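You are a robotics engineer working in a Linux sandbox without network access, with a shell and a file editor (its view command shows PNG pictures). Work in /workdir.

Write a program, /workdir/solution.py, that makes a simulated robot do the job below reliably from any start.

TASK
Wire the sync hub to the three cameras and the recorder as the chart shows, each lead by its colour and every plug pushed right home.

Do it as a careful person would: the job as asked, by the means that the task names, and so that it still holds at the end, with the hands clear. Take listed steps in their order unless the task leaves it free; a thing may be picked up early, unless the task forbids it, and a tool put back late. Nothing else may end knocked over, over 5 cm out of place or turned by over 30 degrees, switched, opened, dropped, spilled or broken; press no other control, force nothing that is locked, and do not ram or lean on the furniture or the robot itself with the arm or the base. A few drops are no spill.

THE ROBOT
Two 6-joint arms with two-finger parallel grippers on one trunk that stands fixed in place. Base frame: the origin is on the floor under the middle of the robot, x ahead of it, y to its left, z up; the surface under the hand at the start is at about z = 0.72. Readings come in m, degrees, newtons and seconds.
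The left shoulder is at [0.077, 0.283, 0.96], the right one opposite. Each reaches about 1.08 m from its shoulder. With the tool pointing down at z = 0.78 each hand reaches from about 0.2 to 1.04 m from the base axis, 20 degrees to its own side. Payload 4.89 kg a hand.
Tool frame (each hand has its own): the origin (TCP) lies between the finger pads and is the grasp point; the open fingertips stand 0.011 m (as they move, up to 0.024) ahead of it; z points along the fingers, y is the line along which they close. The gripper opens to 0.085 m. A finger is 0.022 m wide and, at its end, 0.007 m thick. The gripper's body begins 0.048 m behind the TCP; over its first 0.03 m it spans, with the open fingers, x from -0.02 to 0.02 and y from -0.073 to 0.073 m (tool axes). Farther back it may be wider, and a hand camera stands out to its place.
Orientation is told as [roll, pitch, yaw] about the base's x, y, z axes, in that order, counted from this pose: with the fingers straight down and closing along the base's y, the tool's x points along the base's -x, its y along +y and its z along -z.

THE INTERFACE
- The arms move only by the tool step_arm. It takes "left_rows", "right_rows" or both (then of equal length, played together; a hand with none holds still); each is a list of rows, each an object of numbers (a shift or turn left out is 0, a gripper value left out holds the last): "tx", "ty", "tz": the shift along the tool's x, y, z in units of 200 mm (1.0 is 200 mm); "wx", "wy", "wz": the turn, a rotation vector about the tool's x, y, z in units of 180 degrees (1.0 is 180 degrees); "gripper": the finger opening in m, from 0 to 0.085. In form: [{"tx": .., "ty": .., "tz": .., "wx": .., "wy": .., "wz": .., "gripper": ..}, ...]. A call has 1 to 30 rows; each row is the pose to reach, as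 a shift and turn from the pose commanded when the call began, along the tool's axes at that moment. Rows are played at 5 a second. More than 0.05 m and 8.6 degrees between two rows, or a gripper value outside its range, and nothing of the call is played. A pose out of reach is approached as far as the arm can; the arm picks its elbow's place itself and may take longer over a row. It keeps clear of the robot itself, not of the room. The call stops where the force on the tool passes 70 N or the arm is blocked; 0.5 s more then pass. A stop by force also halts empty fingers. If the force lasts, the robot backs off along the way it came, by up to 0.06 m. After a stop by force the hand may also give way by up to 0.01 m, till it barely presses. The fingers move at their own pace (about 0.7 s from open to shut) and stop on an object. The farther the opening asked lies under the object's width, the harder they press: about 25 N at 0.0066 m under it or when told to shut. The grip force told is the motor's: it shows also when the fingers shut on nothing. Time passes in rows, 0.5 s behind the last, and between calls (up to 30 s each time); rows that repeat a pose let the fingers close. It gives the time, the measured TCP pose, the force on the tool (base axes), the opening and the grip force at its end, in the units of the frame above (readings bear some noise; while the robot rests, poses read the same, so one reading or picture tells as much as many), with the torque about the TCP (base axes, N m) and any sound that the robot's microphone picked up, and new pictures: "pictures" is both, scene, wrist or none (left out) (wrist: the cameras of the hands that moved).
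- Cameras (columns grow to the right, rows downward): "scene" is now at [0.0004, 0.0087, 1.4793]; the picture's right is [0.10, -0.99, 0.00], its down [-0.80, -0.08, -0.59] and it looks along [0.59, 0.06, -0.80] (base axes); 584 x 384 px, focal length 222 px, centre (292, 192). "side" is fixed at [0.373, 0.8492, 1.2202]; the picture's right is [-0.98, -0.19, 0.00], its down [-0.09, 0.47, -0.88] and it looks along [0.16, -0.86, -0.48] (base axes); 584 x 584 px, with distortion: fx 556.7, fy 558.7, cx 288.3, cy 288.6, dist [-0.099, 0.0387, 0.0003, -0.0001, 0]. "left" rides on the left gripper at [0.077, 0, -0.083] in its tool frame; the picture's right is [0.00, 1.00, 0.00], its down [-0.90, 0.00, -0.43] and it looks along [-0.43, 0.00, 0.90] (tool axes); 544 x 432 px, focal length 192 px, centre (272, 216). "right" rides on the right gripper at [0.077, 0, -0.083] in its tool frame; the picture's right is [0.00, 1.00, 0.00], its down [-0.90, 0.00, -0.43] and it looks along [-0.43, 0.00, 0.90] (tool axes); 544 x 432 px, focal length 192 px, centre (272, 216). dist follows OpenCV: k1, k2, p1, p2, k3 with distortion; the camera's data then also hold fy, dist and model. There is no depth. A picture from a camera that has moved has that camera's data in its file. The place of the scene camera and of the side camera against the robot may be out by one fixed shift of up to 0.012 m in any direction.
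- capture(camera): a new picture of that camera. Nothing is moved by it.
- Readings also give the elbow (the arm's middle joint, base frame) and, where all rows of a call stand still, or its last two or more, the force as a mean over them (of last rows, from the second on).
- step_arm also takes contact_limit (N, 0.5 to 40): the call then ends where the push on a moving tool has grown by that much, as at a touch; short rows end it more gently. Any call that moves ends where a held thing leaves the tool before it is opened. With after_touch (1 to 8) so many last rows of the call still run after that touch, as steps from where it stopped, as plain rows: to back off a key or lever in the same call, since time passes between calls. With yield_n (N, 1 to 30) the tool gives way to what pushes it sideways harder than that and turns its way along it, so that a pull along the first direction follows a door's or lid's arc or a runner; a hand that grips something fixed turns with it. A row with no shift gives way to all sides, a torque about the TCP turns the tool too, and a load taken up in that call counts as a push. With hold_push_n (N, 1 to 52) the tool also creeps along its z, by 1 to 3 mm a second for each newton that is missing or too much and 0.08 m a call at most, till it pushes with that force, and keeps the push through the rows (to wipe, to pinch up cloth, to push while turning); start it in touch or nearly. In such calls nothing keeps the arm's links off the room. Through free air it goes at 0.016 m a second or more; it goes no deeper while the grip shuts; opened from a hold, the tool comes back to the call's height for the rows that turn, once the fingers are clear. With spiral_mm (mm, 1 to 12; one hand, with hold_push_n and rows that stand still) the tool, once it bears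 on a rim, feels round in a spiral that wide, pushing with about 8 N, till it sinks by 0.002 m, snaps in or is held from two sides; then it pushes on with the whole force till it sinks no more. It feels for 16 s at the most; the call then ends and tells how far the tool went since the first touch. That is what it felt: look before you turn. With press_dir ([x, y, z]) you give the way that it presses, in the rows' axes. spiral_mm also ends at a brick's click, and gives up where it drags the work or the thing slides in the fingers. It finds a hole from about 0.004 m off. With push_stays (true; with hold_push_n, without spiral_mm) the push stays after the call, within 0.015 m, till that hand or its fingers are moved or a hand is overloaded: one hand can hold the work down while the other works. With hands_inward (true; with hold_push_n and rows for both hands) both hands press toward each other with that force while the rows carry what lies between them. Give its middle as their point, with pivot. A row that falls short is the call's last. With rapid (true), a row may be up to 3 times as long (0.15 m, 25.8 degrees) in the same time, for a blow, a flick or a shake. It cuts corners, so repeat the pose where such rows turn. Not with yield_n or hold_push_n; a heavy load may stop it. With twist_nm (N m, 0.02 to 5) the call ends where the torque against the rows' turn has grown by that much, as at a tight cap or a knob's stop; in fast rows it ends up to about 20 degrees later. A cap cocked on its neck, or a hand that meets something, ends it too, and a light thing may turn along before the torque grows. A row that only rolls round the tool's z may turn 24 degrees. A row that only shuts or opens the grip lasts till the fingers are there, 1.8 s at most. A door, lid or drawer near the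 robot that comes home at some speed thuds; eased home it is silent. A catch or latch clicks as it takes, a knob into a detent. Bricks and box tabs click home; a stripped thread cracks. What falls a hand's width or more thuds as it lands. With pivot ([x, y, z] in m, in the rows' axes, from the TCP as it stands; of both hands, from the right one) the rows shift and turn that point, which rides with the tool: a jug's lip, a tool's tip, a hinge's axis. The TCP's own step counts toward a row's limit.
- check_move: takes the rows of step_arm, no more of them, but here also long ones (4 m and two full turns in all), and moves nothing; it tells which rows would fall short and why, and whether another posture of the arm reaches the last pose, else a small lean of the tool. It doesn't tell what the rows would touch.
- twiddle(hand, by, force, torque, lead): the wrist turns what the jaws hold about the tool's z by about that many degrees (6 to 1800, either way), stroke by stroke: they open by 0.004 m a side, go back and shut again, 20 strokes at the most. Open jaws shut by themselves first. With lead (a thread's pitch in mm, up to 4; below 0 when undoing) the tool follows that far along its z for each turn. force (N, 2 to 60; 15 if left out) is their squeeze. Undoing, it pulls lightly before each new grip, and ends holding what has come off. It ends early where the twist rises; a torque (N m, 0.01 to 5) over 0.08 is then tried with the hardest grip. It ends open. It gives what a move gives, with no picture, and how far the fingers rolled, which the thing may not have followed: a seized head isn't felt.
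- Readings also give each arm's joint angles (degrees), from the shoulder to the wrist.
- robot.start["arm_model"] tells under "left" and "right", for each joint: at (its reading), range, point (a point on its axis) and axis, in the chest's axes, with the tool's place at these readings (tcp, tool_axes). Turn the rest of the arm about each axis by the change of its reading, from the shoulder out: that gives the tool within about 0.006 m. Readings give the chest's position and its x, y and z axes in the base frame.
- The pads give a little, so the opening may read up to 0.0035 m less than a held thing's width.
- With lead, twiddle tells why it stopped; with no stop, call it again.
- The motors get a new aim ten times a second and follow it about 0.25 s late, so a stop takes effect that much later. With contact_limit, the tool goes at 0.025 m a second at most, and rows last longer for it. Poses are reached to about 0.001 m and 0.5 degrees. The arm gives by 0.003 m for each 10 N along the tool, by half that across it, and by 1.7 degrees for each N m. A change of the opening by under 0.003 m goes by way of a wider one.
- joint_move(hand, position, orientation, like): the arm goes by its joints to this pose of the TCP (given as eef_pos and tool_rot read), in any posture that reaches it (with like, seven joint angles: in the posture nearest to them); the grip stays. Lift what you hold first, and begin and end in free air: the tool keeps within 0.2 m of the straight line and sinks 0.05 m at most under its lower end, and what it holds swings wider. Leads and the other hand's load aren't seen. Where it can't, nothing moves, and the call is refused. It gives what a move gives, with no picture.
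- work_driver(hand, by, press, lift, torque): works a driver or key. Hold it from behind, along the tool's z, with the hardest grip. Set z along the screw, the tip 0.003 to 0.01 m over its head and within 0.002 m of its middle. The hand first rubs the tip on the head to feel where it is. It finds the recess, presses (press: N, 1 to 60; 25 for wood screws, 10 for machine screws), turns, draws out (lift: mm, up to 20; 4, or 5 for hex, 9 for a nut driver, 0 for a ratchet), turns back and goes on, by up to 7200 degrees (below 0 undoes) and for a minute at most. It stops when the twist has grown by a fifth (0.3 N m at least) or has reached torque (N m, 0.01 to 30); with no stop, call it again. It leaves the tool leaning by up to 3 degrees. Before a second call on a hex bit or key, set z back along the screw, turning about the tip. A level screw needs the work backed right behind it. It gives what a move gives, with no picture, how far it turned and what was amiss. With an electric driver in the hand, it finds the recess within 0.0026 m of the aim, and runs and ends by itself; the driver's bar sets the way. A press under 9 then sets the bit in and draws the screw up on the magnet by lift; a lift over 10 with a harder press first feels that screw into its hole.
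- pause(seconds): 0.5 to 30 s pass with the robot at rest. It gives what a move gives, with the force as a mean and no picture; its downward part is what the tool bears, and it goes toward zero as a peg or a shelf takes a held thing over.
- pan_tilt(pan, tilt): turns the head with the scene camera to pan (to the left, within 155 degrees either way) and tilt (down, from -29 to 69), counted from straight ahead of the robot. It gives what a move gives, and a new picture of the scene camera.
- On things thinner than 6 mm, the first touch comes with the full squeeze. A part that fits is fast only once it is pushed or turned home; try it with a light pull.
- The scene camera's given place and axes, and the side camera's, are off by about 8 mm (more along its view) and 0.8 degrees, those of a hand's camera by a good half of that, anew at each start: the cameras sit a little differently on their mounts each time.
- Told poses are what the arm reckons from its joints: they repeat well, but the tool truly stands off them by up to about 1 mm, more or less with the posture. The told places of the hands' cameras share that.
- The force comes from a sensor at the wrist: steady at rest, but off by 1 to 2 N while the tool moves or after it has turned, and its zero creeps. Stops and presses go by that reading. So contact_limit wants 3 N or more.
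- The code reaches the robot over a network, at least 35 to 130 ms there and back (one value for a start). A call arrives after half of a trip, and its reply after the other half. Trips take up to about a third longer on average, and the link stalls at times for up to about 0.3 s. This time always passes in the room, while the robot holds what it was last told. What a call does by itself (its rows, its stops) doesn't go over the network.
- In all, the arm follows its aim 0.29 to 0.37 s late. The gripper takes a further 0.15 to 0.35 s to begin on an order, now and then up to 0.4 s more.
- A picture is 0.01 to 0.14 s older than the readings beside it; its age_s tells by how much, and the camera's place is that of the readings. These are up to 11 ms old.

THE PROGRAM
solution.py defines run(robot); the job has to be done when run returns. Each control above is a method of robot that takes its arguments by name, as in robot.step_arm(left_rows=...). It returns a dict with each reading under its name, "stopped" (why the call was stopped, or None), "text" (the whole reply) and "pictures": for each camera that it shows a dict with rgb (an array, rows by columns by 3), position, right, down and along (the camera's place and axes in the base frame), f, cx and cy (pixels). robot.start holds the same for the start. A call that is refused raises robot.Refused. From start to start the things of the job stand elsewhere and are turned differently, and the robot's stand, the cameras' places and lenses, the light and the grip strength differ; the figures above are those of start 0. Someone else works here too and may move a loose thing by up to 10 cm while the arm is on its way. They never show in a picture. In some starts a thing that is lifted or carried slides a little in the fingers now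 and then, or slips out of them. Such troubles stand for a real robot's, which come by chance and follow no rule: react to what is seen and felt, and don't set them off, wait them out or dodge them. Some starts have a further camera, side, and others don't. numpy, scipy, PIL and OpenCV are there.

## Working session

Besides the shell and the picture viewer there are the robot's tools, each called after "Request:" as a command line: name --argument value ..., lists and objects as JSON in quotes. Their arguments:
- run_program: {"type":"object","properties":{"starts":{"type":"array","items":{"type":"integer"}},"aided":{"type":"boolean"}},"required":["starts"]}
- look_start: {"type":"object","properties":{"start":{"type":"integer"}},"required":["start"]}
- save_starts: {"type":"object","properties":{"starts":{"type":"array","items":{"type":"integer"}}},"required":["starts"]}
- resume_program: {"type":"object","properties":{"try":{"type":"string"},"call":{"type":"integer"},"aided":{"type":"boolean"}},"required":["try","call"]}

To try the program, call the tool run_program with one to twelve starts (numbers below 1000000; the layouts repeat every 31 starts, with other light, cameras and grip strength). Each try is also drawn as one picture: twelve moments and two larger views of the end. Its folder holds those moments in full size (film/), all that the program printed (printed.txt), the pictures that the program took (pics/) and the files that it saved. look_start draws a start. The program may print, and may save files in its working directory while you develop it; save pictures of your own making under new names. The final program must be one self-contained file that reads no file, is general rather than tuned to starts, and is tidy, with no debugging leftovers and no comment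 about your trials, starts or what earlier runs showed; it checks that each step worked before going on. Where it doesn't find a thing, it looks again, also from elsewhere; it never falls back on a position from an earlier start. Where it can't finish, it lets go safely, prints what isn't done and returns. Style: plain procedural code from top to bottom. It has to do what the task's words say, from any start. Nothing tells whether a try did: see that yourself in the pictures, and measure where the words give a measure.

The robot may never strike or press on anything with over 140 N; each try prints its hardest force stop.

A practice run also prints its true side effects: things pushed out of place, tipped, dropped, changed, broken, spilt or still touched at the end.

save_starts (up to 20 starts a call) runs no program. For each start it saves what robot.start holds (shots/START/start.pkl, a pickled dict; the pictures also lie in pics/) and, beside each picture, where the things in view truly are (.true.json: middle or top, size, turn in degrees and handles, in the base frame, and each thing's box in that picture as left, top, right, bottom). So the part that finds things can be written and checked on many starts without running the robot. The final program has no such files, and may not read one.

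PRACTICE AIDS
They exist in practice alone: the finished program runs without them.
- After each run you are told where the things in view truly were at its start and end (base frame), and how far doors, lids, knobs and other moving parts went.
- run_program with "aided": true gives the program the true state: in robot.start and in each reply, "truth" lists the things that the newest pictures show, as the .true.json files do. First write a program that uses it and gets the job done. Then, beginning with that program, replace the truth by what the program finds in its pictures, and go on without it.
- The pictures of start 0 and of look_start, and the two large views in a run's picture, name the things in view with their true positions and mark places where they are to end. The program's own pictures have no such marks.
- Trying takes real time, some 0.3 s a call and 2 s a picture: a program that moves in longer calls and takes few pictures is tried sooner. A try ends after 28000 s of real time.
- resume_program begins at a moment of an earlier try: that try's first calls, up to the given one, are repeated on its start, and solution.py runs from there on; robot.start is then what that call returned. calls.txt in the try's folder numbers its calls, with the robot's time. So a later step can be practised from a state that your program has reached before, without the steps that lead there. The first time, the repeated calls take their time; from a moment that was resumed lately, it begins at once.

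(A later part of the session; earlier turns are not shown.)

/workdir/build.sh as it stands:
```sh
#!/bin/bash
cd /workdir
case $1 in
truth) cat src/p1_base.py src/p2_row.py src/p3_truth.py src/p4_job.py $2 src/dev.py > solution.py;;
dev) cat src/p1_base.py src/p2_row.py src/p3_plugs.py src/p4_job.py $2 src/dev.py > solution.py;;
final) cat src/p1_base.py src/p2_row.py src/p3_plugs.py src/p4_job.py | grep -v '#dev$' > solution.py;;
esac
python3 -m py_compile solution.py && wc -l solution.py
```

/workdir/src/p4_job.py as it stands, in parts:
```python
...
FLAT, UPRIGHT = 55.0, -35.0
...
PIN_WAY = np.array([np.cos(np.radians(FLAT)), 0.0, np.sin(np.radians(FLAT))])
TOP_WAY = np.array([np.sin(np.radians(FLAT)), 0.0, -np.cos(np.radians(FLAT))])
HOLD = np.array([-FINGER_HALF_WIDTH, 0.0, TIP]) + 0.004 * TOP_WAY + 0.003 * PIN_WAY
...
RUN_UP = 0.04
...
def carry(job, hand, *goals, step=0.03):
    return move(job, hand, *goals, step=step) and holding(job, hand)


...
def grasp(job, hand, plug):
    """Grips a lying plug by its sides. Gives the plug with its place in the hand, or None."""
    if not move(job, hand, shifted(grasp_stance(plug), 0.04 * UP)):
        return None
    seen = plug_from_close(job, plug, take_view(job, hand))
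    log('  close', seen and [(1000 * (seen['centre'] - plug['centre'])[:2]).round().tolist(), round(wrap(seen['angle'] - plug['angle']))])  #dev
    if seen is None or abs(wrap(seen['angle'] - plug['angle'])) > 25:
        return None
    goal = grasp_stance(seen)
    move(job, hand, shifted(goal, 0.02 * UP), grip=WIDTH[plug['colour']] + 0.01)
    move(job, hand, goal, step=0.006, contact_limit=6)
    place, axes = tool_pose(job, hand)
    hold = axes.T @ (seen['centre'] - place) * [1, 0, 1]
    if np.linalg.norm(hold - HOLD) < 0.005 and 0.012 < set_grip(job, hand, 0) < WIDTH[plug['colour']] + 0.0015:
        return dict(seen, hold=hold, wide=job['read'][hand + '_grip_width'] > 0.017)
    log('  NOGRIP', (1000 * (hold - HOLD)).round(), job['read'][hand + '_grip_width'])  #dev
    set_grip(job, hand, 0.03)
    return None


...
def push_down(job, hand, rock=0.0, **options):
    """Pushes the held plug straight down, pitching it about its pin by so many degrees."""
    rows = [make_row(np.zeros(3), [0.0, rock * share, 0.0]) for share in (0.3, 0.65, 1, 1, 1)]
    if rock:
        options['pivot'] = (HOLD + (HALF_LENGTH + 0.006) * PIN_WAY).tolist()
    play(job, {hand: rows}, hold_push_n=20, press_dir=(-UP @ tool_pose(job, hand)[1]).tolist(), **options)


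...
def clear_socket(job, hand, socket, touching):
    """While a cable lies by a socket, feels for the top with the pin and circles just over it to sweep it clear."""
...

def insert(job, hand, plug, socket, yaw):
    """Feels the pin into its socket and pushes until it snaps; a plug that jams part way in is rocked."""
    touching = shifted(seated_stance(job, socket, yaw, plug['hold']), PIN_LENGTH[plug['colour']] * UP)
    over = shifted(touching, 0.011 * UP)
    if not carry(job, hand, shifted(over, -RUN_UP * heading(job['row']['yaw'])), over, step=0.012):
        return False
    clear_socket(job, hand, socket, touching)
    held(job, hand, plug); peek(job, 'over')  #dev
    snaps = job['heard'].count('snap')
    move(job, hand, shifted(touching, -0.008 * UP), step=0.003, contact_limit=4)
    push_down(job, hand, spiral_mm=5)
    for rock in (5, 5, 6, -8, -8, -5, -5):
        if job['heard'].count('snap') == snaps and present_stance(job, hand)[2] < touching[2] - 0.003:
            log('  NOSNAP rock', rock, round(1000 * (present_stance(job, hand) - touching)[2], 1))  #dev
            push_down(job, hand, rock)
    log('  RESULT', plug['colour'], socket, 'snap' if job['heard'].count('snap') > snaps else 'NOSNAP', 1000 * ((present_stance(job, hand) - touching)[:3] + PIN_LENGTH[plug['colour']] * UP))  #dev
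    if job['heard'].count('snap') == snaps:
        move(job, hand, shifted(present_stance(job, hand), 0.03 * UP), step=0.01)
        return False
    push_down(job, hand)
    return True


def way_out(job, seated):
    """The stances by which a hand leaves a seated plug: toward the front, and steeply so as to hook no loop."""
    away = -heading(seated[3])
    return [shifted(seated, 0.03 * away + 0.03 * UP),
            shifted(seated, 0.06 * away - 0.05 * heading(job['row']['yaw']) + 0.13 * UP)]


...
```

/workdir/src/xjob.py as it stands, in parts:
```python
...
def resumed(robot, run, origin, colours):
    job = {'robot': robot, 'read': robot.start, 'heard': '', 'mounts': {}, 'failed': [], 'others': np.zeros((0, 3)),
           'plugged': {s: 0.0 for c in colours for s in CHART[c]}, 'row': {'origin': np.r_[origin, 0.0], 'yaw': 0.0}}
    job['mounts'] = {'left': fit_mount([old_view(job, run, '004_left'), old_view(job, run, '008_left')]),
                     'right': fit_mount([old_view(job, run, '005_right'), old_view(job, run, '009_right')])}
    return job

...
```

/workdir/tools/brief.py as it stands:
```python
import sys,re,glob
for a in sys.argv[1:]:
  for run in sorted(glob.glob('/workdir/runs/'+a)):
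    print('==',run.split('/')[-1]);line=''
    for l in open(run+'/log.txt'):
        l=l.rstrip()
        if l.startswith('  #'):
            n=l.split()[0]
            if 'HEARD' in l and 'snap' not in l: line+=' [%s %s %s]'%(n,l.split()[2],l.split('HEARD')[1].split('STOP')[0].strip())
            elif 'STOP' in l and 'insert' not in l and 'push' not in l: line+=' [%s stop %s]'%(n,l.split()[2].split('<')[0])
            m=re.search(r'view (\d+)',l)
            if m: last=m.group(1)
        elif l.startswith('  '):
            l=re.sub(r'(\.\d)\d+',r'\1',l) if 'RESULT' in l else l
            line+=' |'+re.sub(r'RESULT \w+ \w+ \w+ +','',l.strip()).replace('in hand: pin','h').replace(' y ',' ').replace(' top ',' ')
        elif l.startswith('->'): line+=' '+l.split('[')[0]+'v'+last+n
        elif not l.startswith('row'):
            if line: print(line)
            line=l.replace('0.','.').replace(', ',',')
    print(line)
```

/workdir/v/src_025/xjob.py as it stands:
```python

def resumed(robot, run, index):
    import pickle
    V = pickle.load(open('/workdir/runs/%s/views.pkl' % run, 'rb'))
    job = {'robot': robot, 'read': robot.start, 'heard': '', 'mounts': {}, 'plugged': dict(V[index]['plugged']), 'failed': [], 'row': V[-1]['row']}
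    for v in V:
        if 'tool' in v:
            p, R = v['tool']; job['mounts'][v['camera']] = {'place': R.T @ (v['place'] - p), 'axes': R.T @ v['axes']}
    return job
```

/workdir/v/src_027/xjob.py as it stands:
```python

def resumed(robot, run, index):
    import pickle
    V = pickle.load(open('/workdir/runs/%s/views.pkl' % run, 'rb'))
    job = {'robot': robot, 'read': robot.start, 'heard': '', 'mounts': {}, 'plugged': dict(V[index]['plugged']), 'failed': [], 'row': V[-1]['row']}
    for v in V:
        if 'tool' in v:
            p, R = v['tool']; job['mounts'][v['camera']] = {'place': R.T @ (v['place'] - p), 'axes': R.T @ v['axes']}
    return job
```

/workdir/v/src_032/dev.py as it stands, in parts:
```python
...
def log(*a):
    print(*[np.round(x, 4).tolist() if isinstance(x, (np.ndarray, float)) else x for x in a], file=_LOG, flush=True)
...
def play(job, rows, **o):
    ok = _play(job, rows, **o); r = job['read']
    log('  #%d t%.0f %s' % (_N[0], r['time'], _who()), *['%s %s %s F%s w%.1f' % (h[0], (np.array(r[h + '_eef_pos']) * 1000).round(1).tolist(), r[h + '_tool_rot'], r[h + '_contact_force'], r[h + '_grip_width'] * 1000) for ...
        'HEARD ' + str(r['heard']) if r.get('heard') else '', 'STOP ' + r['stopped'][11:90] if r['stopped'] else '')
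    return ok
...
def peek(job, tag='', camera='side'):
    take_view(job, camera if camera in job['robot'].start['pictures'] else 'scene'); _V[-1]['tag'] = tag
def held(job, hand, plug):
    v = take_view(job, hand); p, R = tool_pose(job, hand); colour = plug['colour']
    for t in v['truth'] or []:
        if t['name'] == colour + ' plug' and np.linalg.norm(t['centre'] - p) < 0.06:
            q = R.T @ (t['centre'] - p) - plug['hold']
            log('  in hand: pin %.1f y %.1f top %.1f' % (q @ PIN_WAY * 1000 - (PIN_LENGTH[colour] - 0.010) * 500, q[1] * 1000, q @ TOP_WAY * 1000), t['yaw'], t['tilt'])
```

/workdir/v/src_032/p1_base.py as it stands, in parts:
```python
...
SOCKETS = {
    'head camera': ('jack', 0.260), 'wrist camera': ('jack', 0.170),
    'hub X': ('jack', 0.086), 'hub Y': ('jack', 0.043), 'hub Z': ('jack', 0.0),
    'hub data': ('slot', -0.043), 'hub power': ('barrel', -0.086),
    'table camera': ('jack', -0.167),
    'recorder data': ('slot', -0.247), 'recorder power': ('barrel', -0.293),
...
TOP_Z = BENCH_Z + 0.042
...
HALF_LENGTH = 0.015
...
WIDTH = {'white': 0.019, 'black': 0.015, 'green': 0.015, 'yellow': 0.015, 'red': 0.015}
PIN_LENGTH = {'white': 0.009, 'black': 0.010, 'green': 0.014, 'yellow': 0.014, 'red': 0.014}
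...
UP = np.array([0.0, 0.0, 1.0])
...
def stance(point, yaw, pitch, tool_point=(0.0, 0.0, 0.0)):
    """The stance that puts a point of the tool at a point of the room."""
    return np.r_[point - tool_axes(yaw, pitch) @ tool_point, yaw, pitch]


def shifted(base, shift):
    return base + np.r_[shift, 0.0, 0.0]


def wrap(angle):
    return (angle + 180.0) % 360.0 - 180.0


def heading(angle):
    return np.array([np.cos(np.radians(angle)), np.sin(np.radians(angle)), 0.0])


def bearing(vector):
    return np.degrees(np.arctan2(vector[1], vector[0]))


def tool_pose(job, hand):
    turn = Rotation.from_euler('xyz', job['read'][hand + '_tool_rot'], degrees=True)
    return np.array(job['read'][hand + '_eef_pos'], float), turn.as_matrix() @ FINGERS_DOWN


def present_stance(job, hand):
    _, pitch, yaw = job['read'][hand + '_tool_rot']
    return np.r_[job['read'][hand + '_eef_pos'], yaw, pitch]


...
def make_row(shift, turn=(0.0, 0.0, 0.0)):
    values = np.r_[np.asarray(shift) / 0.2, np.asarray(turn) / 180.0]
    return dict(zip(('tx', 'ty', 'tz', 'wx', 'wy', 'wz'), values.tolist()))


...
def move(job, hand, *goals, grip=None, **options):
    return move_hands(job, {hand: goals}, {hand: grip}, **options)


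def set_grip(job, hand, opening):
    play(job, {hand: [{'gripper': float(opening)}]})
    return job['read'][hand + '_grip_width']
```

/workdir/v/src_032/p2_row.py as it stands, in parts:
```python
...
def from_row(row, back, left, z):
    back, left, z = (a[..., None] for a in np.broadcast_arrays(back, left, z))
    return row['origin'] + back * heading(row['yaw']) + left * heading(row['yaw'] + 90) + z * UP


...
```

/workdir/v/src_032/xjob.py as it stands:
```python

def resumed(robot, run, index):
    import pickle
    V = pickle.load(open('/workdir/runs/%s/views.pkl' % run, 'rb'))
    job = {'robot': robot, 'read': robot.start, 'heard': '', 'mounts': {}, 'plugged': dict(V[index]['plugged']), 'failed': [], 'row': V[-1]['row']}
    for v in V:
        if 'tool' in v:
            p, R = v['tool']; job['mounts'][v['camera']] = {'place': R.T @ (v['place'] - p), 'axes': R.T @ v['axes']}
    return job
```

View /workdir/v/a.png

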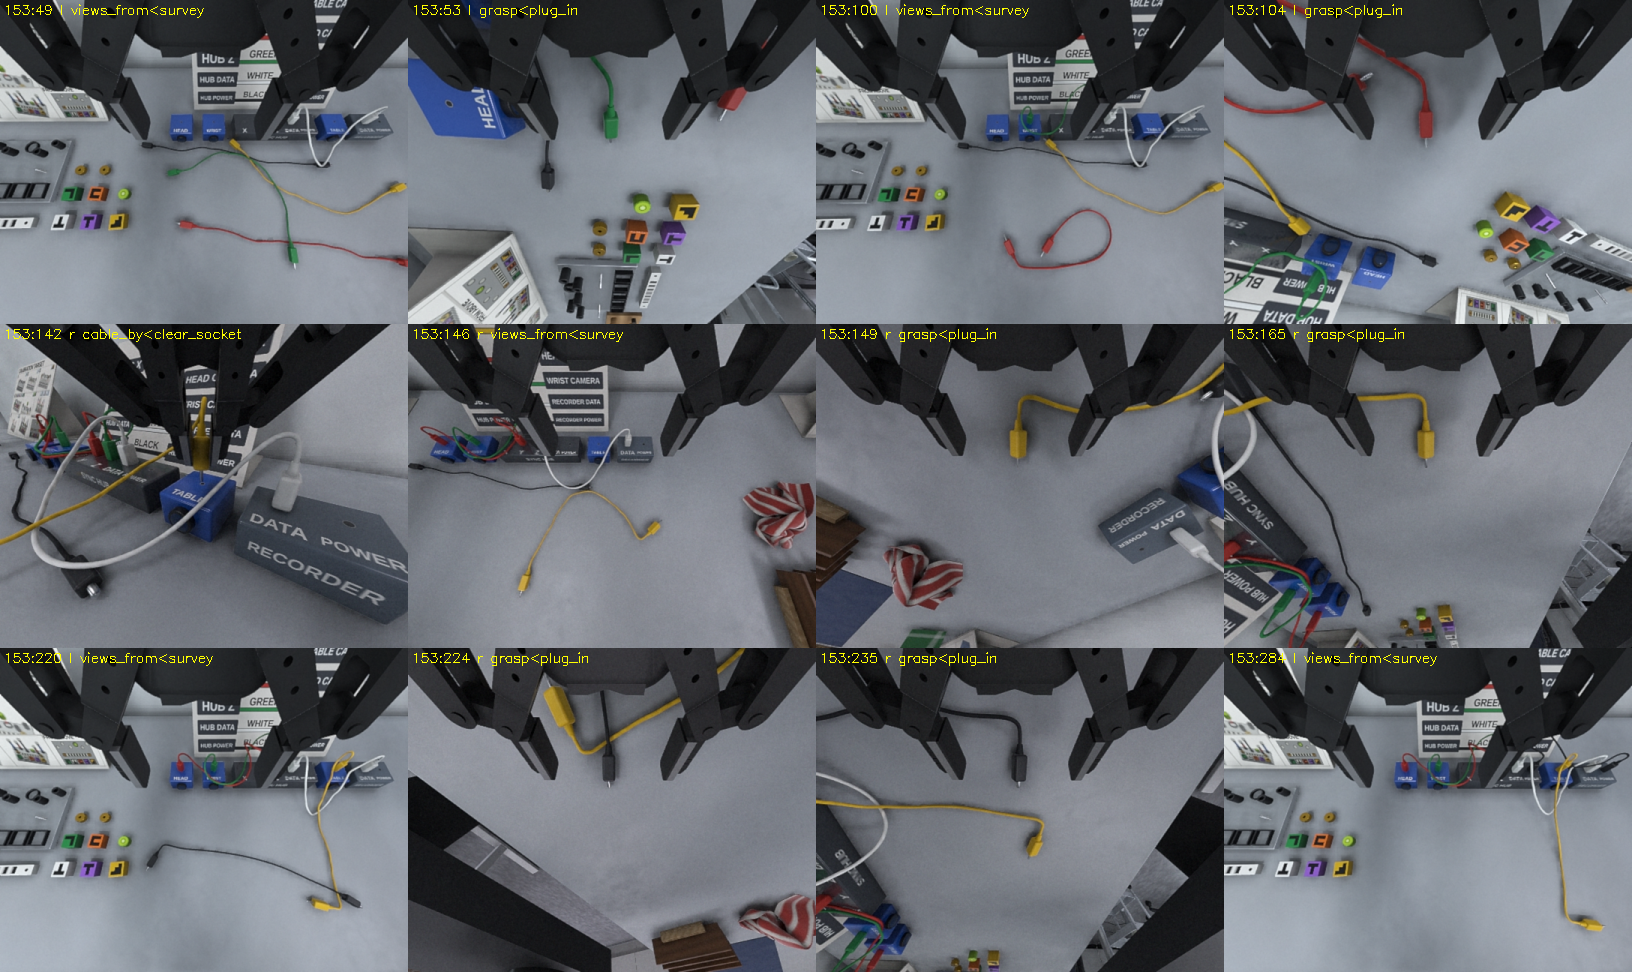

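```bash
cd /workdir
cp src/x.py src/x_force.py; cat > src/x.py <<'EOF'

def run(robot):
    job = resumed(robot, '032_start153', (0.767, 0.0), ['white', 'green', 'red', 'yellow'])
    hand = 'right'; plug = {'colour': 'black', 'hold': HOLD}; yaw = 30.0
    tip0 = HOLD + 0.025 * PIN_WAY
    def tell():
        held(job, hand, plug)
    def wrench():
        r = job['read']
        return np.array(r.get('right_mean force', r['right_contact_force'])), np.array(r['right_ft_torque']), np.array(r['right_contact_force'])
    def by_torque(spot, pitch):
        t = stance(spot, yaw, pitch, tip0)
        move(job, hand, shifted(t, 0.008 * UP))
        job['read'] = robot.pause(seconds=0.5); w0 = wrench()
        job['read'] = robot.pause(seconds=0.5); log('zero', *w0, *wrench())
        move(job, hand, shifted(t, -0.012 * UP), step=0.002, contact_limit=3)
        play(job, {hand: [make_row(np.zeros(3))] * 5}, hold_push_n=7, press_dir=(-UP @ tool_pose(job, hand)[1]).tolist(), push_stays=True)
        for k in range(3):
            w = wrench(); F, T = w[0] - w0[0], w[1] - w0[1]
            p, R = tool_pose(job, hand); h = TOP_Z - p[2]
            x = (h * (F @ heading(yaw)) - T @ heading(yaw + 90)) / F[2]
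            tip = R.T @ (x * heading(yaw) + h * UP) - tip0
            log('TORQUE', F, T, 'pin', 1000 * tip @ PIN_WAY, 'top', 1000 * tip @ TOP_WAY)
            job['read'] = robot.pause(seconds=0.5)
        move(job, hand, shifted(t, 0.02 * UP)); tell()
    def by_touch(spot):
        A, b = [], []
        for pitch in (UPRIGHT + 5, UPRIGHT - 20):
            t = stance(spot, yaw, pitch, tip0)
            move(job, hand, shifted(t, 0.012 * UP))
            move(job, hand, shifted(t, -0.012 * UP), step=0.0015, contact_limit=3)
            p, R = tool_pose(job, hand); A.append(R[2, ::2]); b.append(TOP_Z - p[2]); tell()
            move(job, hand, shifted(t, 0.012 * UP))
        x, z = np.linalg.solve(A, b); tip = np.array([x, 0, z]) - tip0
        log('TOUCH pin', 1000 * tip @ PIN_WAY, 'top', 1000 * tip @ TOP_WAY)
    spot = from_row(job['row'], -0.014, -0.293 + 0.008, TOP_Z)
    tell()
    by_torque(spot, UPRIGHT)
    by_touch(spot)
    t = stance(spot, yaw, UPRIGHT, tip0)
    move(job, hand, shifted(t, 0.012 * UP)); move(job, hand, shifted(t, -0.012 * UP), step=0.003, contact_limit=4)
    push_down(job, hand, spiral_mm=5)
    move(job, hand, shifted(t, 0.02 * UP)); tell()
    by_torque(spot, UPRIGHT)
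    by_touch(spot)
EOF
./build.sh dev "src/xjob.py src/x.py"
```

```text
1047 solution.py
```

Request:
resume_program --try "032_start153" --call 227 --aided true

```text
start 153: the program ran to its end; ended at 499 s after 42 calls; force stops 0; side effects: sync black b is still touched; picture: runs/035_start153/film.png
truly, at the start (base frame, m): red sync lead middle [0.463, -0.004, 0.723]; red plug middle [0.504, 0.241, 0.727], turned -9.0 degrees; red plug middle [0.423, -0.25, 0.727], turned 171.0 degrees; white sync lead middle [0.602, -0.017, 0.723]; white plug middle [0.563, 0.227, 0.727], turned 10.0 degrees; white plug middle [0.661, -0.255, 0.728], turned -159.0 degrees; yellow sync lead middle [0.675, -0.138, 0.724]; yellow plug middle [0.717, 0.104, 0.727], turned 0.0 degrees; yellow plug middle [0.608, -0.376, 0.727], turned 169.0 degrees; black sync lead middle [0.685, 0.116, 0.723]; black plug middle [0.713, 0.359, 0.727], turned -7.0 degrees; black plug middle [0.652, -0.128, 0.727], turned 177.0 degrees; green sync lead middle [0.675, 0.023, 0.724]; green plug middle [0.667, 0.271, 0.727], turned 0.0 degrees; green plug middle [0.677, -0.221, 0.727], turned 168.0 degrees; yellow pattern block middle [0.511, 0.397, 0.732], turned -86.0 degrees
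truly, at the end (base frame, m): red sync lead middle [0.836, 0.131, 0.823]; red plug middle [0.767, 0.26, 0.775], turned 59.0 degrees; red plug middle [0.767, 0.043, 0.775], turned -180.0 degrees; white sync lead middle [0.816, -0.122, 0.781]; white plug middle [0.767, -0.247, 0.777], turned 180.0 degrees; white plug middle [0.767, -0.043, 0.777], turned 0.0 degrees; yellow sync lead middle [0.832, -0.031, 0.821]; yellow plug middle [0.767, 0.086, 0.775], turned -1.0 degrees; yellow plug middle [0.767, -0.167, 0.775], turned 120.0 degrees; black sync lead middle [0.623, -0.196, 0.755]; black plug middle [0.402, -0.114, 0.727], turned 102.0 degrees; black plug middle [0.745, -0.289, 0.794], turned 120.0 degrees; green sync lead middle [0.826, 0.065, 0.795]; green plug middle [0.767, 0.17, 0.775], turned 59.0 degrees; green plug middle [0.767, 0.0, 0.775], turned -180.0 degrees; white pattern block middle [0.511, 0.525, 0.732], turned -90.0 degrees
```

```bash
cd /workdir && grep -v "view " runs/035_start153/log.txt | cut -c1-130 | sed 's/STOP.*/STOP/'
```

```text
  in hand: pin 3.1 y 0.4 top 1.2 120.0 14
  #2 t437 by_torque r [737.0, -294.2, 811.6] [0.1, -35.0, 29.8] F[2.2, 0.9, 2.2] w14.7  
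zero [2.33, 0.74, 2.47] [-0.11, 0.37, -0.12] [2.3, 0.7, 2.3] [2.31, 0.66, 2.5] [-0.13, 0.4, -0.11] [2.3, 0.7, 2.5]
  #5 t441 by_torque r [737.0, -294.4, 805.5] [-0.1, -35.2, 30.1] F[0.0, 0.1, 1.2] w14.7  STOP
  #6 t443 by_torque r [737.1, -294.2, 805.4] [-0.3, -35.0, 30.3] F[-0.3, 0.7, 6.5] w14.7  
TORQUE [-2.71, -0.48, 3.18] [0.16, -0.42, 0.13] pin 1.8063 top -155.8945
TORQUE [-2.48, -0.19, 3.85] [0.12, -0.42, 0.12] pin 1.8057 top -116.3925
TORQUE [-2.46, -0.27, 3.83] [0.16, -0.4, 0.15] pin 1.8057 top -118.0559
  #10 t447 by_torque r [735.7, -294.2, 819.6] [0.0, -34.9, 30.0] F[0.1, 0.2, -0.9] w14.7  
  in hand: pin 3.0 y 0.3 top 1.1 120.0 14
  #12 t448 by_touch r [739.8, -293.1, 818.2] [0.3, -30.1, 29.9] F[-0.9, -0.5, -0.2] w14.7  
  #13 t450 by_touch r [739.9, -293.2, 806.5] [-0.2, -29.8, 30.1] F[0.4, -0.2, 1.4] w14.7  STOP
  in hand: pin 3.3 y 0.1 top 0.8 120.0 19
  #15 t452 by_touch r [739.6, -292.0, 816.8] [0.2, -30.0, 29.9] F[0.1, 1.0, -0.6] w14.7  
  #16 t453 by_touch r [725.8, -301.5, 806.5] [-0.1, -55.0, 30.1] F[1.4, 1.1, 0.3] w14.7  
  #17 t455 by_touch r [725.6, -301.5, 798.9] [-0.1, -55.1, 30.2] F[-0.1, -0.2, 0.6] w14.7  STOP
  in hand: pin 2.6 y -0.3 top 1.0 120.0 6
  #19 t456 by_touch r [724.7, -300.7, 806.3] [-0.1, -55.0, 30.2] F[0.0, -0.3, -1.1] w14.7  
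TOUCH pin 2.0144 top 7.1511
  #20 t458  r [737.3, -294.3, 815.6] [0.1, -34.9, 29.8] F[-1.3, -0.6, -1.6] w14.7  
  #21 t460  r [736.9, -294.6, 805.8] [0.2, -35.0, 29.8] F[0.4, 0.5, 1.8] w14.7  STOP
  #22 t477 push_down r [733.2, -289.5, 804.1] [-0.3, -35.1, 30.5] F[-2.5, -3.5, 7.8] w15.1  
  #23 t478  r [737.4, -293.5, 820.0] [0.1, -34.8, 29.9] F[0.2, 0.2, 0.3] w15.1  
  in hand: pin 2.3 y 0.0 top 2.0 120.0 21
  #25 t479 by_torque r [737.0, -295.0, 812.0] [0.1, -34.9, 30.0] F[0.3, 0.1, 0.9] w14.7  
zero [0.35, 0.29, 1.1] [-0.04, 0.12, 0.02] [0.2, 0.1, 0.9] [0.42, 0.22, 1.11] [-0.07, 0.17, 0.04] [0.5, 0.2, 1.2]
  #28 t483 by_torque r [737.3, -294.5, 804.4] [0.1, -34.9, 29.9] F[0.0, 0.0, 0.4] w14.7  STOP
  #29 t485 by_torque r [737.0, -294.6, 804.1] [0.0, -35.3, 30.1] F[-0.6, -0.2, 6.2] w14.7  
TORQUE [-1.07, -0.26, 4.75] [0.17, -0.23, 0.01] pin 0.8657 top -50.0238
TORQUE [-0.82, -0.23, 5.18] [0.12, -0.21, -0.02] pin 0.783 top -34.2286
TORQUE [-0.76, -0.25, 5.23] [0.11, -0.14, -0.02] pin 0.7129 top -20.8333
  #33 t489 by_torque r [736.3, -294.4, 819.4] [0.0, -35.0, 30.0] F[-0.5, -0.1, -0.8] w14.7  
  in hand: pin 1.8 y -0.1 top 2.0 120.0 21
  #35 t490 by_touch r [738.8, -292.5, 817.9] [0.2, -30.1, 29.9] F[-0.8, -0.6, -0.3] w14.7  
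  #36 t493 by_touch r [740.7, -292.6, 804.7] [-0.3, -29.9, 30.1] F[1.1, 0.2, 1.1] w14.7  STOP
  in hand: pin 2.7 y 0.0 top 1.9 120.0 26
  #38 t494 by_touch r [739.4, -292.6, 817.1] [0.2, -30.1, 29.9] F[-0.1, 0.1, -0.7] w14.7  
  #39 t496 by_touch r [725.0, -301.2, 806.8] [0.0, -54.7, 30.0] F[1.7, 0.3, 0.5] w14.7  
  #40 t498 by_touch r [724.9, -301.5, 799.0] [0.0, -54.8, 30.0] F[0.6, 0.2, 1.0] w14.7  STOP
  in hand: pin 2.2 y 0.4 top 2.0 120.0 4
  #42 t499 by_touch r [726.0, -300.3, 806.3] [-0.4, -55.1, 30.4] F[-0.1, -0.6, -1.1] w14.7  
TOUCH pin 0.5698 top 11.0573
cpu 0.6729
```

```bash
cd /workdir; grep -H NOGRIP runs/0[123]*/log.txt | sed -e 's/runs.//' -e 's/.log.txt: *NOGRIP//' -e 's/\.0\b//g' | tr '\n' ';' | cut -c1-2500; echo; python3 tools/brief.py '034_start149' '034_start140' | sed -e 's/|close \[\[[^]]*\], [-0-9]*\] //' -e 's/\.0\b//g' -e 's/NOSNAP rock/r/g' -e 's/ camera//' | grep -E "^==|^white|^yellow" | awk '/^== 034_start140/{f=1} (f&&/^yellow/)||(!f&&/^white/)' | cut -c1-210
```

```text
011_start35 [-0, -0, 0] 0.0208;017_start84 [0, -0, -0] 0.0213;034_start140 [-9, -0, 6] 0.0252;034_start140 [-9, -0, 6] 0.0255;034_start140 [-9, 0, 7] 0.0255;034_start140 [-13, -0, 5] 0.0244;034_start149 [-0, 0, -0] 0.0211;034_start149 [-0, 0, -0] 0.0211;034_start149 [0, -0, 0] 0.0211;034_start149 [0, -0, -1] 0.0211;034_start149 [-5, 0, 2] 0.025;034_start153 [-17, -0, 12] 0.0248;034_start153 [-0, 0, -0] 0.0212;034_start153 [-1, 0, 0] 0.0212;034_start153 [0, -0, -0] 0.0204;034_start153 [0, 0, -0] 0.0204;034_start153 [-0, 0, -0] 0.0199;034_start153 [1, 0, 0] 0.0199;034_start153 [-0, -0, 0] 0.0212;034_start153 [-0, -0, -0] 0.0212;034_start157 [-0, -0, -0] 0;034_start157 [-0, -0, -1] 0.0208;

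white [([-.22,.16],95),([-.17,-.32],-83)] -> recorder data right 90 Rv11#18 |h 1.4 -0.3 0.5 -174 90 [#27 stop carry]
white [([-.22,.17],95),([-.19,-.32],-92)] -> recorder data right 90 Rv17#33 |h 1.1 0.4 0.5 176 90 |FORCED |h 2 -0.2 10.9 -180 1 |r 5 -15 |r 5 -14.6 |r 6 -13.8 |r -8 -13.8 |r -8 -14.4 |r -5 -15.1 |r -5 -16.2 |NO
white [([-.37,-.1],-170),([-.22,-.31],-129)] -> recorder data right 90 Rv28#69 |h 0.7 -0 8.5 151 51 |h 1.6 0.1 7.7 179 31 |r 5 -12.6 |r 5 -14.1 |r 6 -15.1 |r -8 -15 |r -8 -15.1 |r -5 -15.9 |r -5 -16.7 |NOSNAP [
white [([-.36,-.13],-168)] -> recorder data right 90 Lv39#105 |h -2.6 -0.4 0.5 106 90 |h -2.6 0.3 0.3 179 1 |snap [0.4, -0.9, -4.5]
white [([-.27,-.15],-62)] -> hub data left -90 Lv50#136 |h 1.6 0.6 2.4 -132 90 |FORCED |h 2.4 -0.1 14.3 0 1 |NOSNAP [5.5, -1.5, 10.7] [#155 put_down<deliver pop]
white [([-.1,-.12],-82),([-.33,-.15],12)] -> hub data left -90 Lv59#162 |h 1.3 0.1 3.1 86 91 |h 1.9 0.5 3.4 180 2 |snap [3.3, -0.2, 0.3] |CHECK hub data |CHECK recorder data |NOPLUG recorder data
white [([-.31,-.08],-57)] -> recorder data right 90 Lv267#815 |h 2.4 -0.1 2.5 -109 90 |h 2 0 1.5 0 1 |snap [1.6, 0.2, 1]
yellow [([-.11,-.37],-83),([-.12,.12],77)] -> table right 30 Rv214#600 |h -0.4 0.6 0.5 -175 90 |FORCED |h 0.3 -0.7 11.2 120 1 |NOSNAP [4.2, -3.6, 13.1]
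yellow [([-.15,-.31],-101),([-.31,-.02],-162)] -> table right 30 Rv225#629 |h -0.4 -0.4 4.5 176 66 |SWEEP table camera 1.4793 |h 0 0.2 4.5 120 20 |r 5 -8.8 |r 5 -7.5 |r 6 -7.4 |r -8 -6.4 |r -8 -9 |r -5 -11.8 |r
yellow [([-.34,-.04],-179),([-.2,-.31],-43)] -> table right 30 Lv237#671 |h 0.1 -0.1 0.2 92 90 |h -0.6 -0.2 0.7 121 1 |snap [-1.8, -1.9, -0.6]
yellow [([-.26,-.07],56)] -> hub X right 0 Lv248#702 |h 0.7 0.4 1.5 -146 91 |FORCED |h 1 -0.4 11.6 180 2 |NOSNAP [5.4, -2.1, 13.5]
yellow [([-.31,-.08],40)] -> hub X right 0 Lv257#728 |h -0 -0.3 0.2 144 91 |h -0.1 -0.6 -0.4 -179 1 |snap [-2, -0, -0.8]
```

```bash
cd /workdir && python3 - <<'EOF'
s=open('src/p4_job.py').read()
a=s.index("def insert("); b=s.index("def way_out(")
s=s[:a]+'''def feel_tip(job, hand, socket, tip):
    """Where the held pin's tip truly is in the tool frame, from touching the top by its socket at two pitches."""
    spot, yaw = from_row(job['row'], -0.014, SOCKETS[socket][1] + 0.008, TOP_Z), present_stance(job, hand)[3]
    ups, heights = [], []
    for pitch in (UPRIGHT + 5, UPRIGHT - 20):
        over = stance(spot + 0.014 * UP, yaw, pitch, tip)
        move(job, hand, over)
        move(job, hand, shifted(over, -0.028 * UP), step=0.0015, contact_limit=4)
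        place, axes = tool_pose(job, hand)
        ups.append(UP @ axes)
        heights.append(TOP_Z - place[2])
        move(job, hand, shifted(present_stance(job, hand), 0.014 * UP))
    return np.linalg.solve([*ups, [0, 1, 0]], [*heights, 0])


def snap_in(job, hand, touching):
    """Feels the pin into the socket under it and pushes. If there is no snap, it draws back and gives False."""
    snaps = job['heard'].count('snap')
    move(job, hand, shifted(touching, -0.008 * UP), step=0.003, contact_limit=4)
    push_down(job, hand, spiral_mm=5)
    log('  RESULT x x x', 'snap' if job['heard'].count('snap') > snaps else 'NOSNAP', 1000 * (present_stance(job, hand) - touching)[:3])  #dev
    if job['heard'].count('snap') == snaps:
        move(job, hand, shifted(present_stance(job, hand), 0.035 * UP), step=0.01)
        return False
    push_down(job, hand)
    return True


def insert(job, hand, plug, socket, yaw):
    """Puts a held plug into its socket. If it has slid or tilted in the fingers, it is felt for and aimed anew."""
    mouth, yaw = from_row(job['row'], 0.0, SOCKETS[socket][1], TOP_Z), job['row']['yaw'] + yaw
    tip = plug['hold'] + (HALF_LENGTH + PIN_LENGTH[plug['colour']]) * PIN_WAY
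    touching = stance(mouth, yaw, UPRIGHT, tip)
    over = shifted(touching, 0.011 * UP)
    if not carry(job, hand, shifted(over, -RUN_UP * heading(job['row']['yaw'])), over, step=0.012):
        return False
    clear_socket(job, hand, socket, touching)
    held(job, hand, plug); peek(job, 'over')  #dev
    for _ in range(2):
        if snap_in(job, hand, touching):
            return True
        held(job, hand, plug)  #dev
        tip = feel_tip(job, hand, socket, tip)
        tilt = bearing((tip - plug['hold']) @ np.c_[PIN_WAY, TOP_WAY])
        log('  FELT', (1000 * (tip - plug['hold']) @ np.c_[PIN_WAY, TOP_WAY]).round(1), round(tilt))  #dev
        touching = stance(mouth, yaw, UPRIGHT - np.clip(tilt, -15, 25), tip)
        if abs(tilt) > 40 or not carry(job, hand, shifted(touching, 0.011 * UP), step=0.012):
            return False
        held(job, hand, plug)  #dev
    return snap_in(job, hand, touching)


'''+s[b:]
s=s.replace("""    if np.linalg.norm(hold - HOLD) < 0.005 and 0.012 < set_grip(job, hand, 0) < WIDTH[plug['colour']] + 0.0015:
        return dict(seen, hold=hold, wide=job['read'][hand + '_grip_width'] > 0.017)
""","""    if np.linalg.norm(hold - HOLD) < 0.005:
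        width = set_grip(job, hand, 0)
        on_edge = plug['colour'] != 'white' and 0.0195 < width < 0.0225  # A round pin fits any way round.
        if on_edge or 0.012 < width < WIDTH[plug['colour']] + 0.0015:
            return dict(seen, hold=hold + 0.003 * on_edge * TOP_WAY, wide=width > 0.017 and not on_edge)
""")
open('src/p4_job.py','w').write(s)
EOF
cat > src/x.py <<'EOF'

_grasp, _gs = grasp, grasp_stance
_rng = np.random.default_rng(int(_time0 := __import__('time').time() * 1000) % 1000)
def grasp(job, hand, plug):
    global grasp_stance
    th = float(_rng.choice([8, 11, 14, 18, 24, -10]))
    log('  FORCED', th)
    grasp_stance = lambda p: stance(p['centre'], wrap(p['angle'] + 180), FLAT - th, HOLD)
    try:
        return _grasp(job, hand, plug)
    finally:
        grasp_stance = _gs
EOF
cp src/x.py src/x_tilt.py; ./build.sh dev src/x.py
```

```text
1019 solution.py
```

Request:
run_program --starts '[153,149,157,140]' --aided true

```text
start 153: the program ran to its end; ended at 1264 s after 625 calls; force stops 0; side effects: none; picture: runs/036_start153/film.png
truly, at the start (base frame, m): red sync lead middle [0.463, -0.004, 0.723]; red plug middle [0.504, 0.241, 0.727], turned -9.0 degrees; red plug middle [0.423, -0.25, 0.727], turned 171.0 degrees; white sync lead middle [0.602, -0.017, 0.723]; white plug middle [0.563, 0.227, 0.727], turned 10.0 degrees; white plug middle [0.661, -0.255, 0.728], turned -159.0 degrees; yellow sync lead middle [0.675, -0.138, 0.724]; yellow plug middle [0.717, 0.104, 0.727], turned 0.0 degrees; yellow plug middle [0.608, -0.376, 0.727], turned 169.0 degrees; black sync lead middle [0.685, 0.116, 0.723]; black plug middle [0.713, 0.359, 0.727], turned -7.0 degrees; black plug middle [0.652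, -0.128, 0.727], turned 177.0 degrees; green sync lead middle [0.675, 0.023, 0.724]; green plug middle [0.667, 0.271, 0.727], turned 0.0 degrees; green plug middle [0.677, -0.221, 0.727], turned 168.0 degrees; yellow pattern block middle [0.511, 0.397, 0.732], turned -86.0 degrees
truly, at the end (base frame, m): red sync lead middle [0.761, 0.102, 0.786]; red plug middle [0.767, 0.26, 0.775], turned 59.0 degrees; red plug middle [0.767, 0.043, 0.775], turned 91.0 degrees; white sync lead middle [0.817, -0.124, 0.782]; white plug middle [0.768, -0.247, 0.778], turned 179.0 degrees; white plug middle [0.768, -0.043, 0.778], turned 0.0 degrees; yellow sync lead middle [0.831, -0.032, 0.82]; yellow plug middle [0.767, 0.086, 0.775], turned 0.0 degrees; yellow plug middle [0.767, -0.167, 0.775], turned 121.0 degrees; black sync lead middle [0.788, -0.159, 0.802]; black plug middle [0.766, -0.086, 0.777], turned 0.0 degrees; black plug middle [0.767, -0.293, 0.777], turned 120.0 degrees; green sync lead middle [0.819, 0.09, 0.783]; green plug middle [0.767, 0.17, 0.776], turned 39.0 degrees; green plug middle [0.767, 0.0, 0.775], turned 180.0 degrees; white pattern block middle [0.511, 0.525, 0.732], turned -90.0 degrees
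All five leads are plugged in.

start 149: the program ran to its end; ended at 1910 s after 946 calls; force stops 0; side effects: none; picture: runs/036_start149/film.png
truly, at the start (base frame, m): red sync lead middle [0.473, 0.028, 0.723]; red plug middle [0.501, 0.275, 0.727], turned -6.0 degrees; red plug middle [0.446, -0.22, 0.727], turned 174.0 degrees; white sync lead middle [0.567, -0.026, 0.723]; white plug middle [0.544, 0.219, 0.727], turned 6.0 degrees; white plug middle [0.592, -0.271, 0.727], turned -174.0 degrees; yellow sync lead middle [0.65, 0.122, 0.724]; yellow plug middle [0.703, 0.363, 0.727], turned -11.0 degrees; yellow plug middle [0.593, -0.119, 0.727], turned 170.0 degrees; black sync lead middle [0.626, 0.053, 0.723]; black plug middle [0.625, 0.299, 0.727], turned 1.0 degrees; black plug middle [0.631, -0.194, 0.727], turned 178.0 degrees; green sync lead middle [0.676, 0.022, 0.724]; green plug middle [0.645, 0.267, 0.727], turned 11.0 degrees; green plug middle [0.659, -0.225, 0.727], turned 172.0 degrees; yellow pattern block middle [0.511, 0.447, 0.732], turned -86.0 degrees
truly, at the end (base frame, m): red sync lead middle [0.779, 0.184, 0.795]; red plug middle [0.767, 0.31, 0.775], turned 58.0 degrees; red plug middle [0.767, 0.093, 0.775], turned -90.0 degrees; white sync lead middle [0.809, -0.065, 0.823]; white plug middle [0.767, 0.007, 0.778], turned 0.0 degrees; white plug middle [0.767, -0.197, 0.777], turned -180.0 degrees; yellow sync lead middle [0.816, -0.005, 0.793]; yellow plug middle [0.767, 0.136, 0.775], turned -90.0 degrees; yellow plug middle [0.767, -0.117, 0.775], turned 119.0 degrees; black sync lead middle [0.814, -0.121, 0.805]; black plug middle [0.767, -0.036, 0.777], turned 0.0 degrees; black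 plug middle [0.766, -0.243, 0.779], turned 119.0 degrees; green sync lead middle [0.812, 0.115, 0.784]; green plug middle [0.767, 0.22, 0.775], turned -121.0 degrees; green plug middle [0.767, 0.05, 0.775], turned -90.0 degrees; white pattern block middle [0.511, 0.575, 0.732], turned -90.0 degrees
All five leads are plugged in.

start 157: the program ran to its end; ended at 786 s after 425 calls; force stops 0; side effects: none; picture: runs/036_start157/film.png
truly, at the start (base frame, m): red sync lead middle [0.674, -0.33, 0.724]; red plug middle [0.606, -0.092, 0.727], turned 12.0 degrees; red plug middle [0.736, -0.569, 0.727], turned -166.0 degrees; white sync lead middle [0.653, -0.138, 0.724]; white plug middle [0.678, 0.106, 0.727], turned -1.0 degrees; white plug middle [0.578, -0.369, 0.727], turned 150.0 degrees; yellow sync lead middle [0.687, -0.263, 0.724]; yellow plug middle [0.635, -0.027, 0.728], turned 26.0 degrees; yellow plug middle [0.663, -0.506, 0.727], turned 168.0 degrees; black sync lead middle [0.737, -0.158, 0.723]; black plug middle [0.726, 0.088, 0.727], turned 6.0 degrees; black plug middle [0.748, -0.405, 0.727], turned -177.0 degrees; green sync lead middle [0.784, -0.227, 0.723]; green plug middle [0.767, 0.022, 0.727], turned 4.0 degrees; green plug middle [0.8, -0.475, 0.727], turned -176.0 degrees; yellow pattern block middle [0.611, 0.197, 0.732], turned -86.0 degrees
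truly, at the end (base frame, m): red sync lead middle [0.904, -0.08, 0.84]; red plug middle [0.867, -0.157, 0.775], turned -180.0 degrees; red plug middle [0.867, 0.06, 0.775], turned 59.0 degrees; white sync lead middle [0.919, -0.311, 0.803]; white plug middle [0.867, -0.447, 0.778], turned 180.0 degrees; white plug middle [0.867, -0.243, 0.778], turned 0.0 degrees; yellow sync lead middle [0.933, -0.231, 0.836]; yellow plug middle [0.867, -0.114, 0.775], turned -1.0 degrees; yellow plug middle [0.867, -0.367, 0.775], turned 120.0 degrees; black sync lead middle [0.886, -0.359, 0.804]; black plug middle [0.867, -0.286, 0.777], turned 0.0 degrees; black plug middle [0.866, -0.494, 0.778], turned 120.0 degrees; green sync lead middle [0.927, -0.143, 0.811]; green plug middle [0.867, -0.03, 0.775], turned 59.0 degrees; green plug middle [0.867, -0.2, 0.775], turned 180.0 degrees; white pattern block middle [0.611, 0.325, 0.732], turned -90.0 degrees
All five leads are plugged in.

start 140: the program ran to its end; ended at 855 s after 460 calls; force stops 0; side effects: none; picture: runs/036_start140/film.png
truly, at the start (base frame, m): red sync lead middle [0.592, -0.429, 0.723]; red plug middle [0.547, -0.184, 0.727], turned 10.0 degrees; red plug middle [0.637, -0.674, 0.727], turned -170.0 degrees; white sync lead middle [0.669, -0.291, 0.723]; white plug middle [0.704, -0.046, 0.727], turned -8.0 degrees; white plug middle [0.635, -0.535, 0.727], turned 172.0 degrees; yellow sync lead middle [0.741, -0.429, 0.723]; yellow plug middle [0.724, -0.181, 0.727], turned 4.0 degrees; yellow plug middle [0.759, -0.678, 0.727], turned -176.0 degrees; black sync lead middle [0.778, -0.251, 0.723]; black plug middle [0.79, -0.008, 0.727], turned 4.0 degrees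; black plug middle [0.758, -0.494, 0.727], turned 176.0 degrees; green sync lead middle [0.801, -0.34, 0.724]; green plug middle [0.75, -0.104, 0.728], turned 25.0 degrees; green plug middle [0.782, -0.585, 0.727], turned 174.0 degrees; yellow pattern block middle [0.611, 0.097, 0.732], turned -86.0 degrees
truly, at the end (base frame, m): red sync lead middle [0.936, -0.172, 0.836]; red plug middle [0.867, -0.04, 0.775], turned 58.0 degrees; red plug middle [0.867, -0.257, 0.775], turned 179.0 degrees; white sync lead middle [0.924, -0.407, 0.816]; white plug middle [0.867, -0.547, 0.778], turned 179.0 degrees; white plug middle [0.868, -0.343, 0.778], turned 0.0 degrees; yellow sync lead middle [0.933, -0.33, 0.841]; yellow plug middle [0.867, -0.214, 0.775], turned 0.0 degrees; yellow plug middle [0.867, -0.467, 0.775], turned 119.0 degrees; black sync lead middle [0.888, -0.46, 0.8]; black plug middle [0.866, -0.386, 0.777], turned 0.0 degrees; black plug middle [0.867, -0.593, 0.777], turned 121.0 degrees; green sync lead middle [0.932, -0.244, 0.824]; green plug middle [0.867, -0.13, 0.775], turned 59.0 degrees; green plug middle [0.867, -0.3, 0.775], turned 179.0 degrees; white pattern block middle [0.611, 0.225, 0.732], turned -90.0 degrees
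All five leads are plugged in.
```

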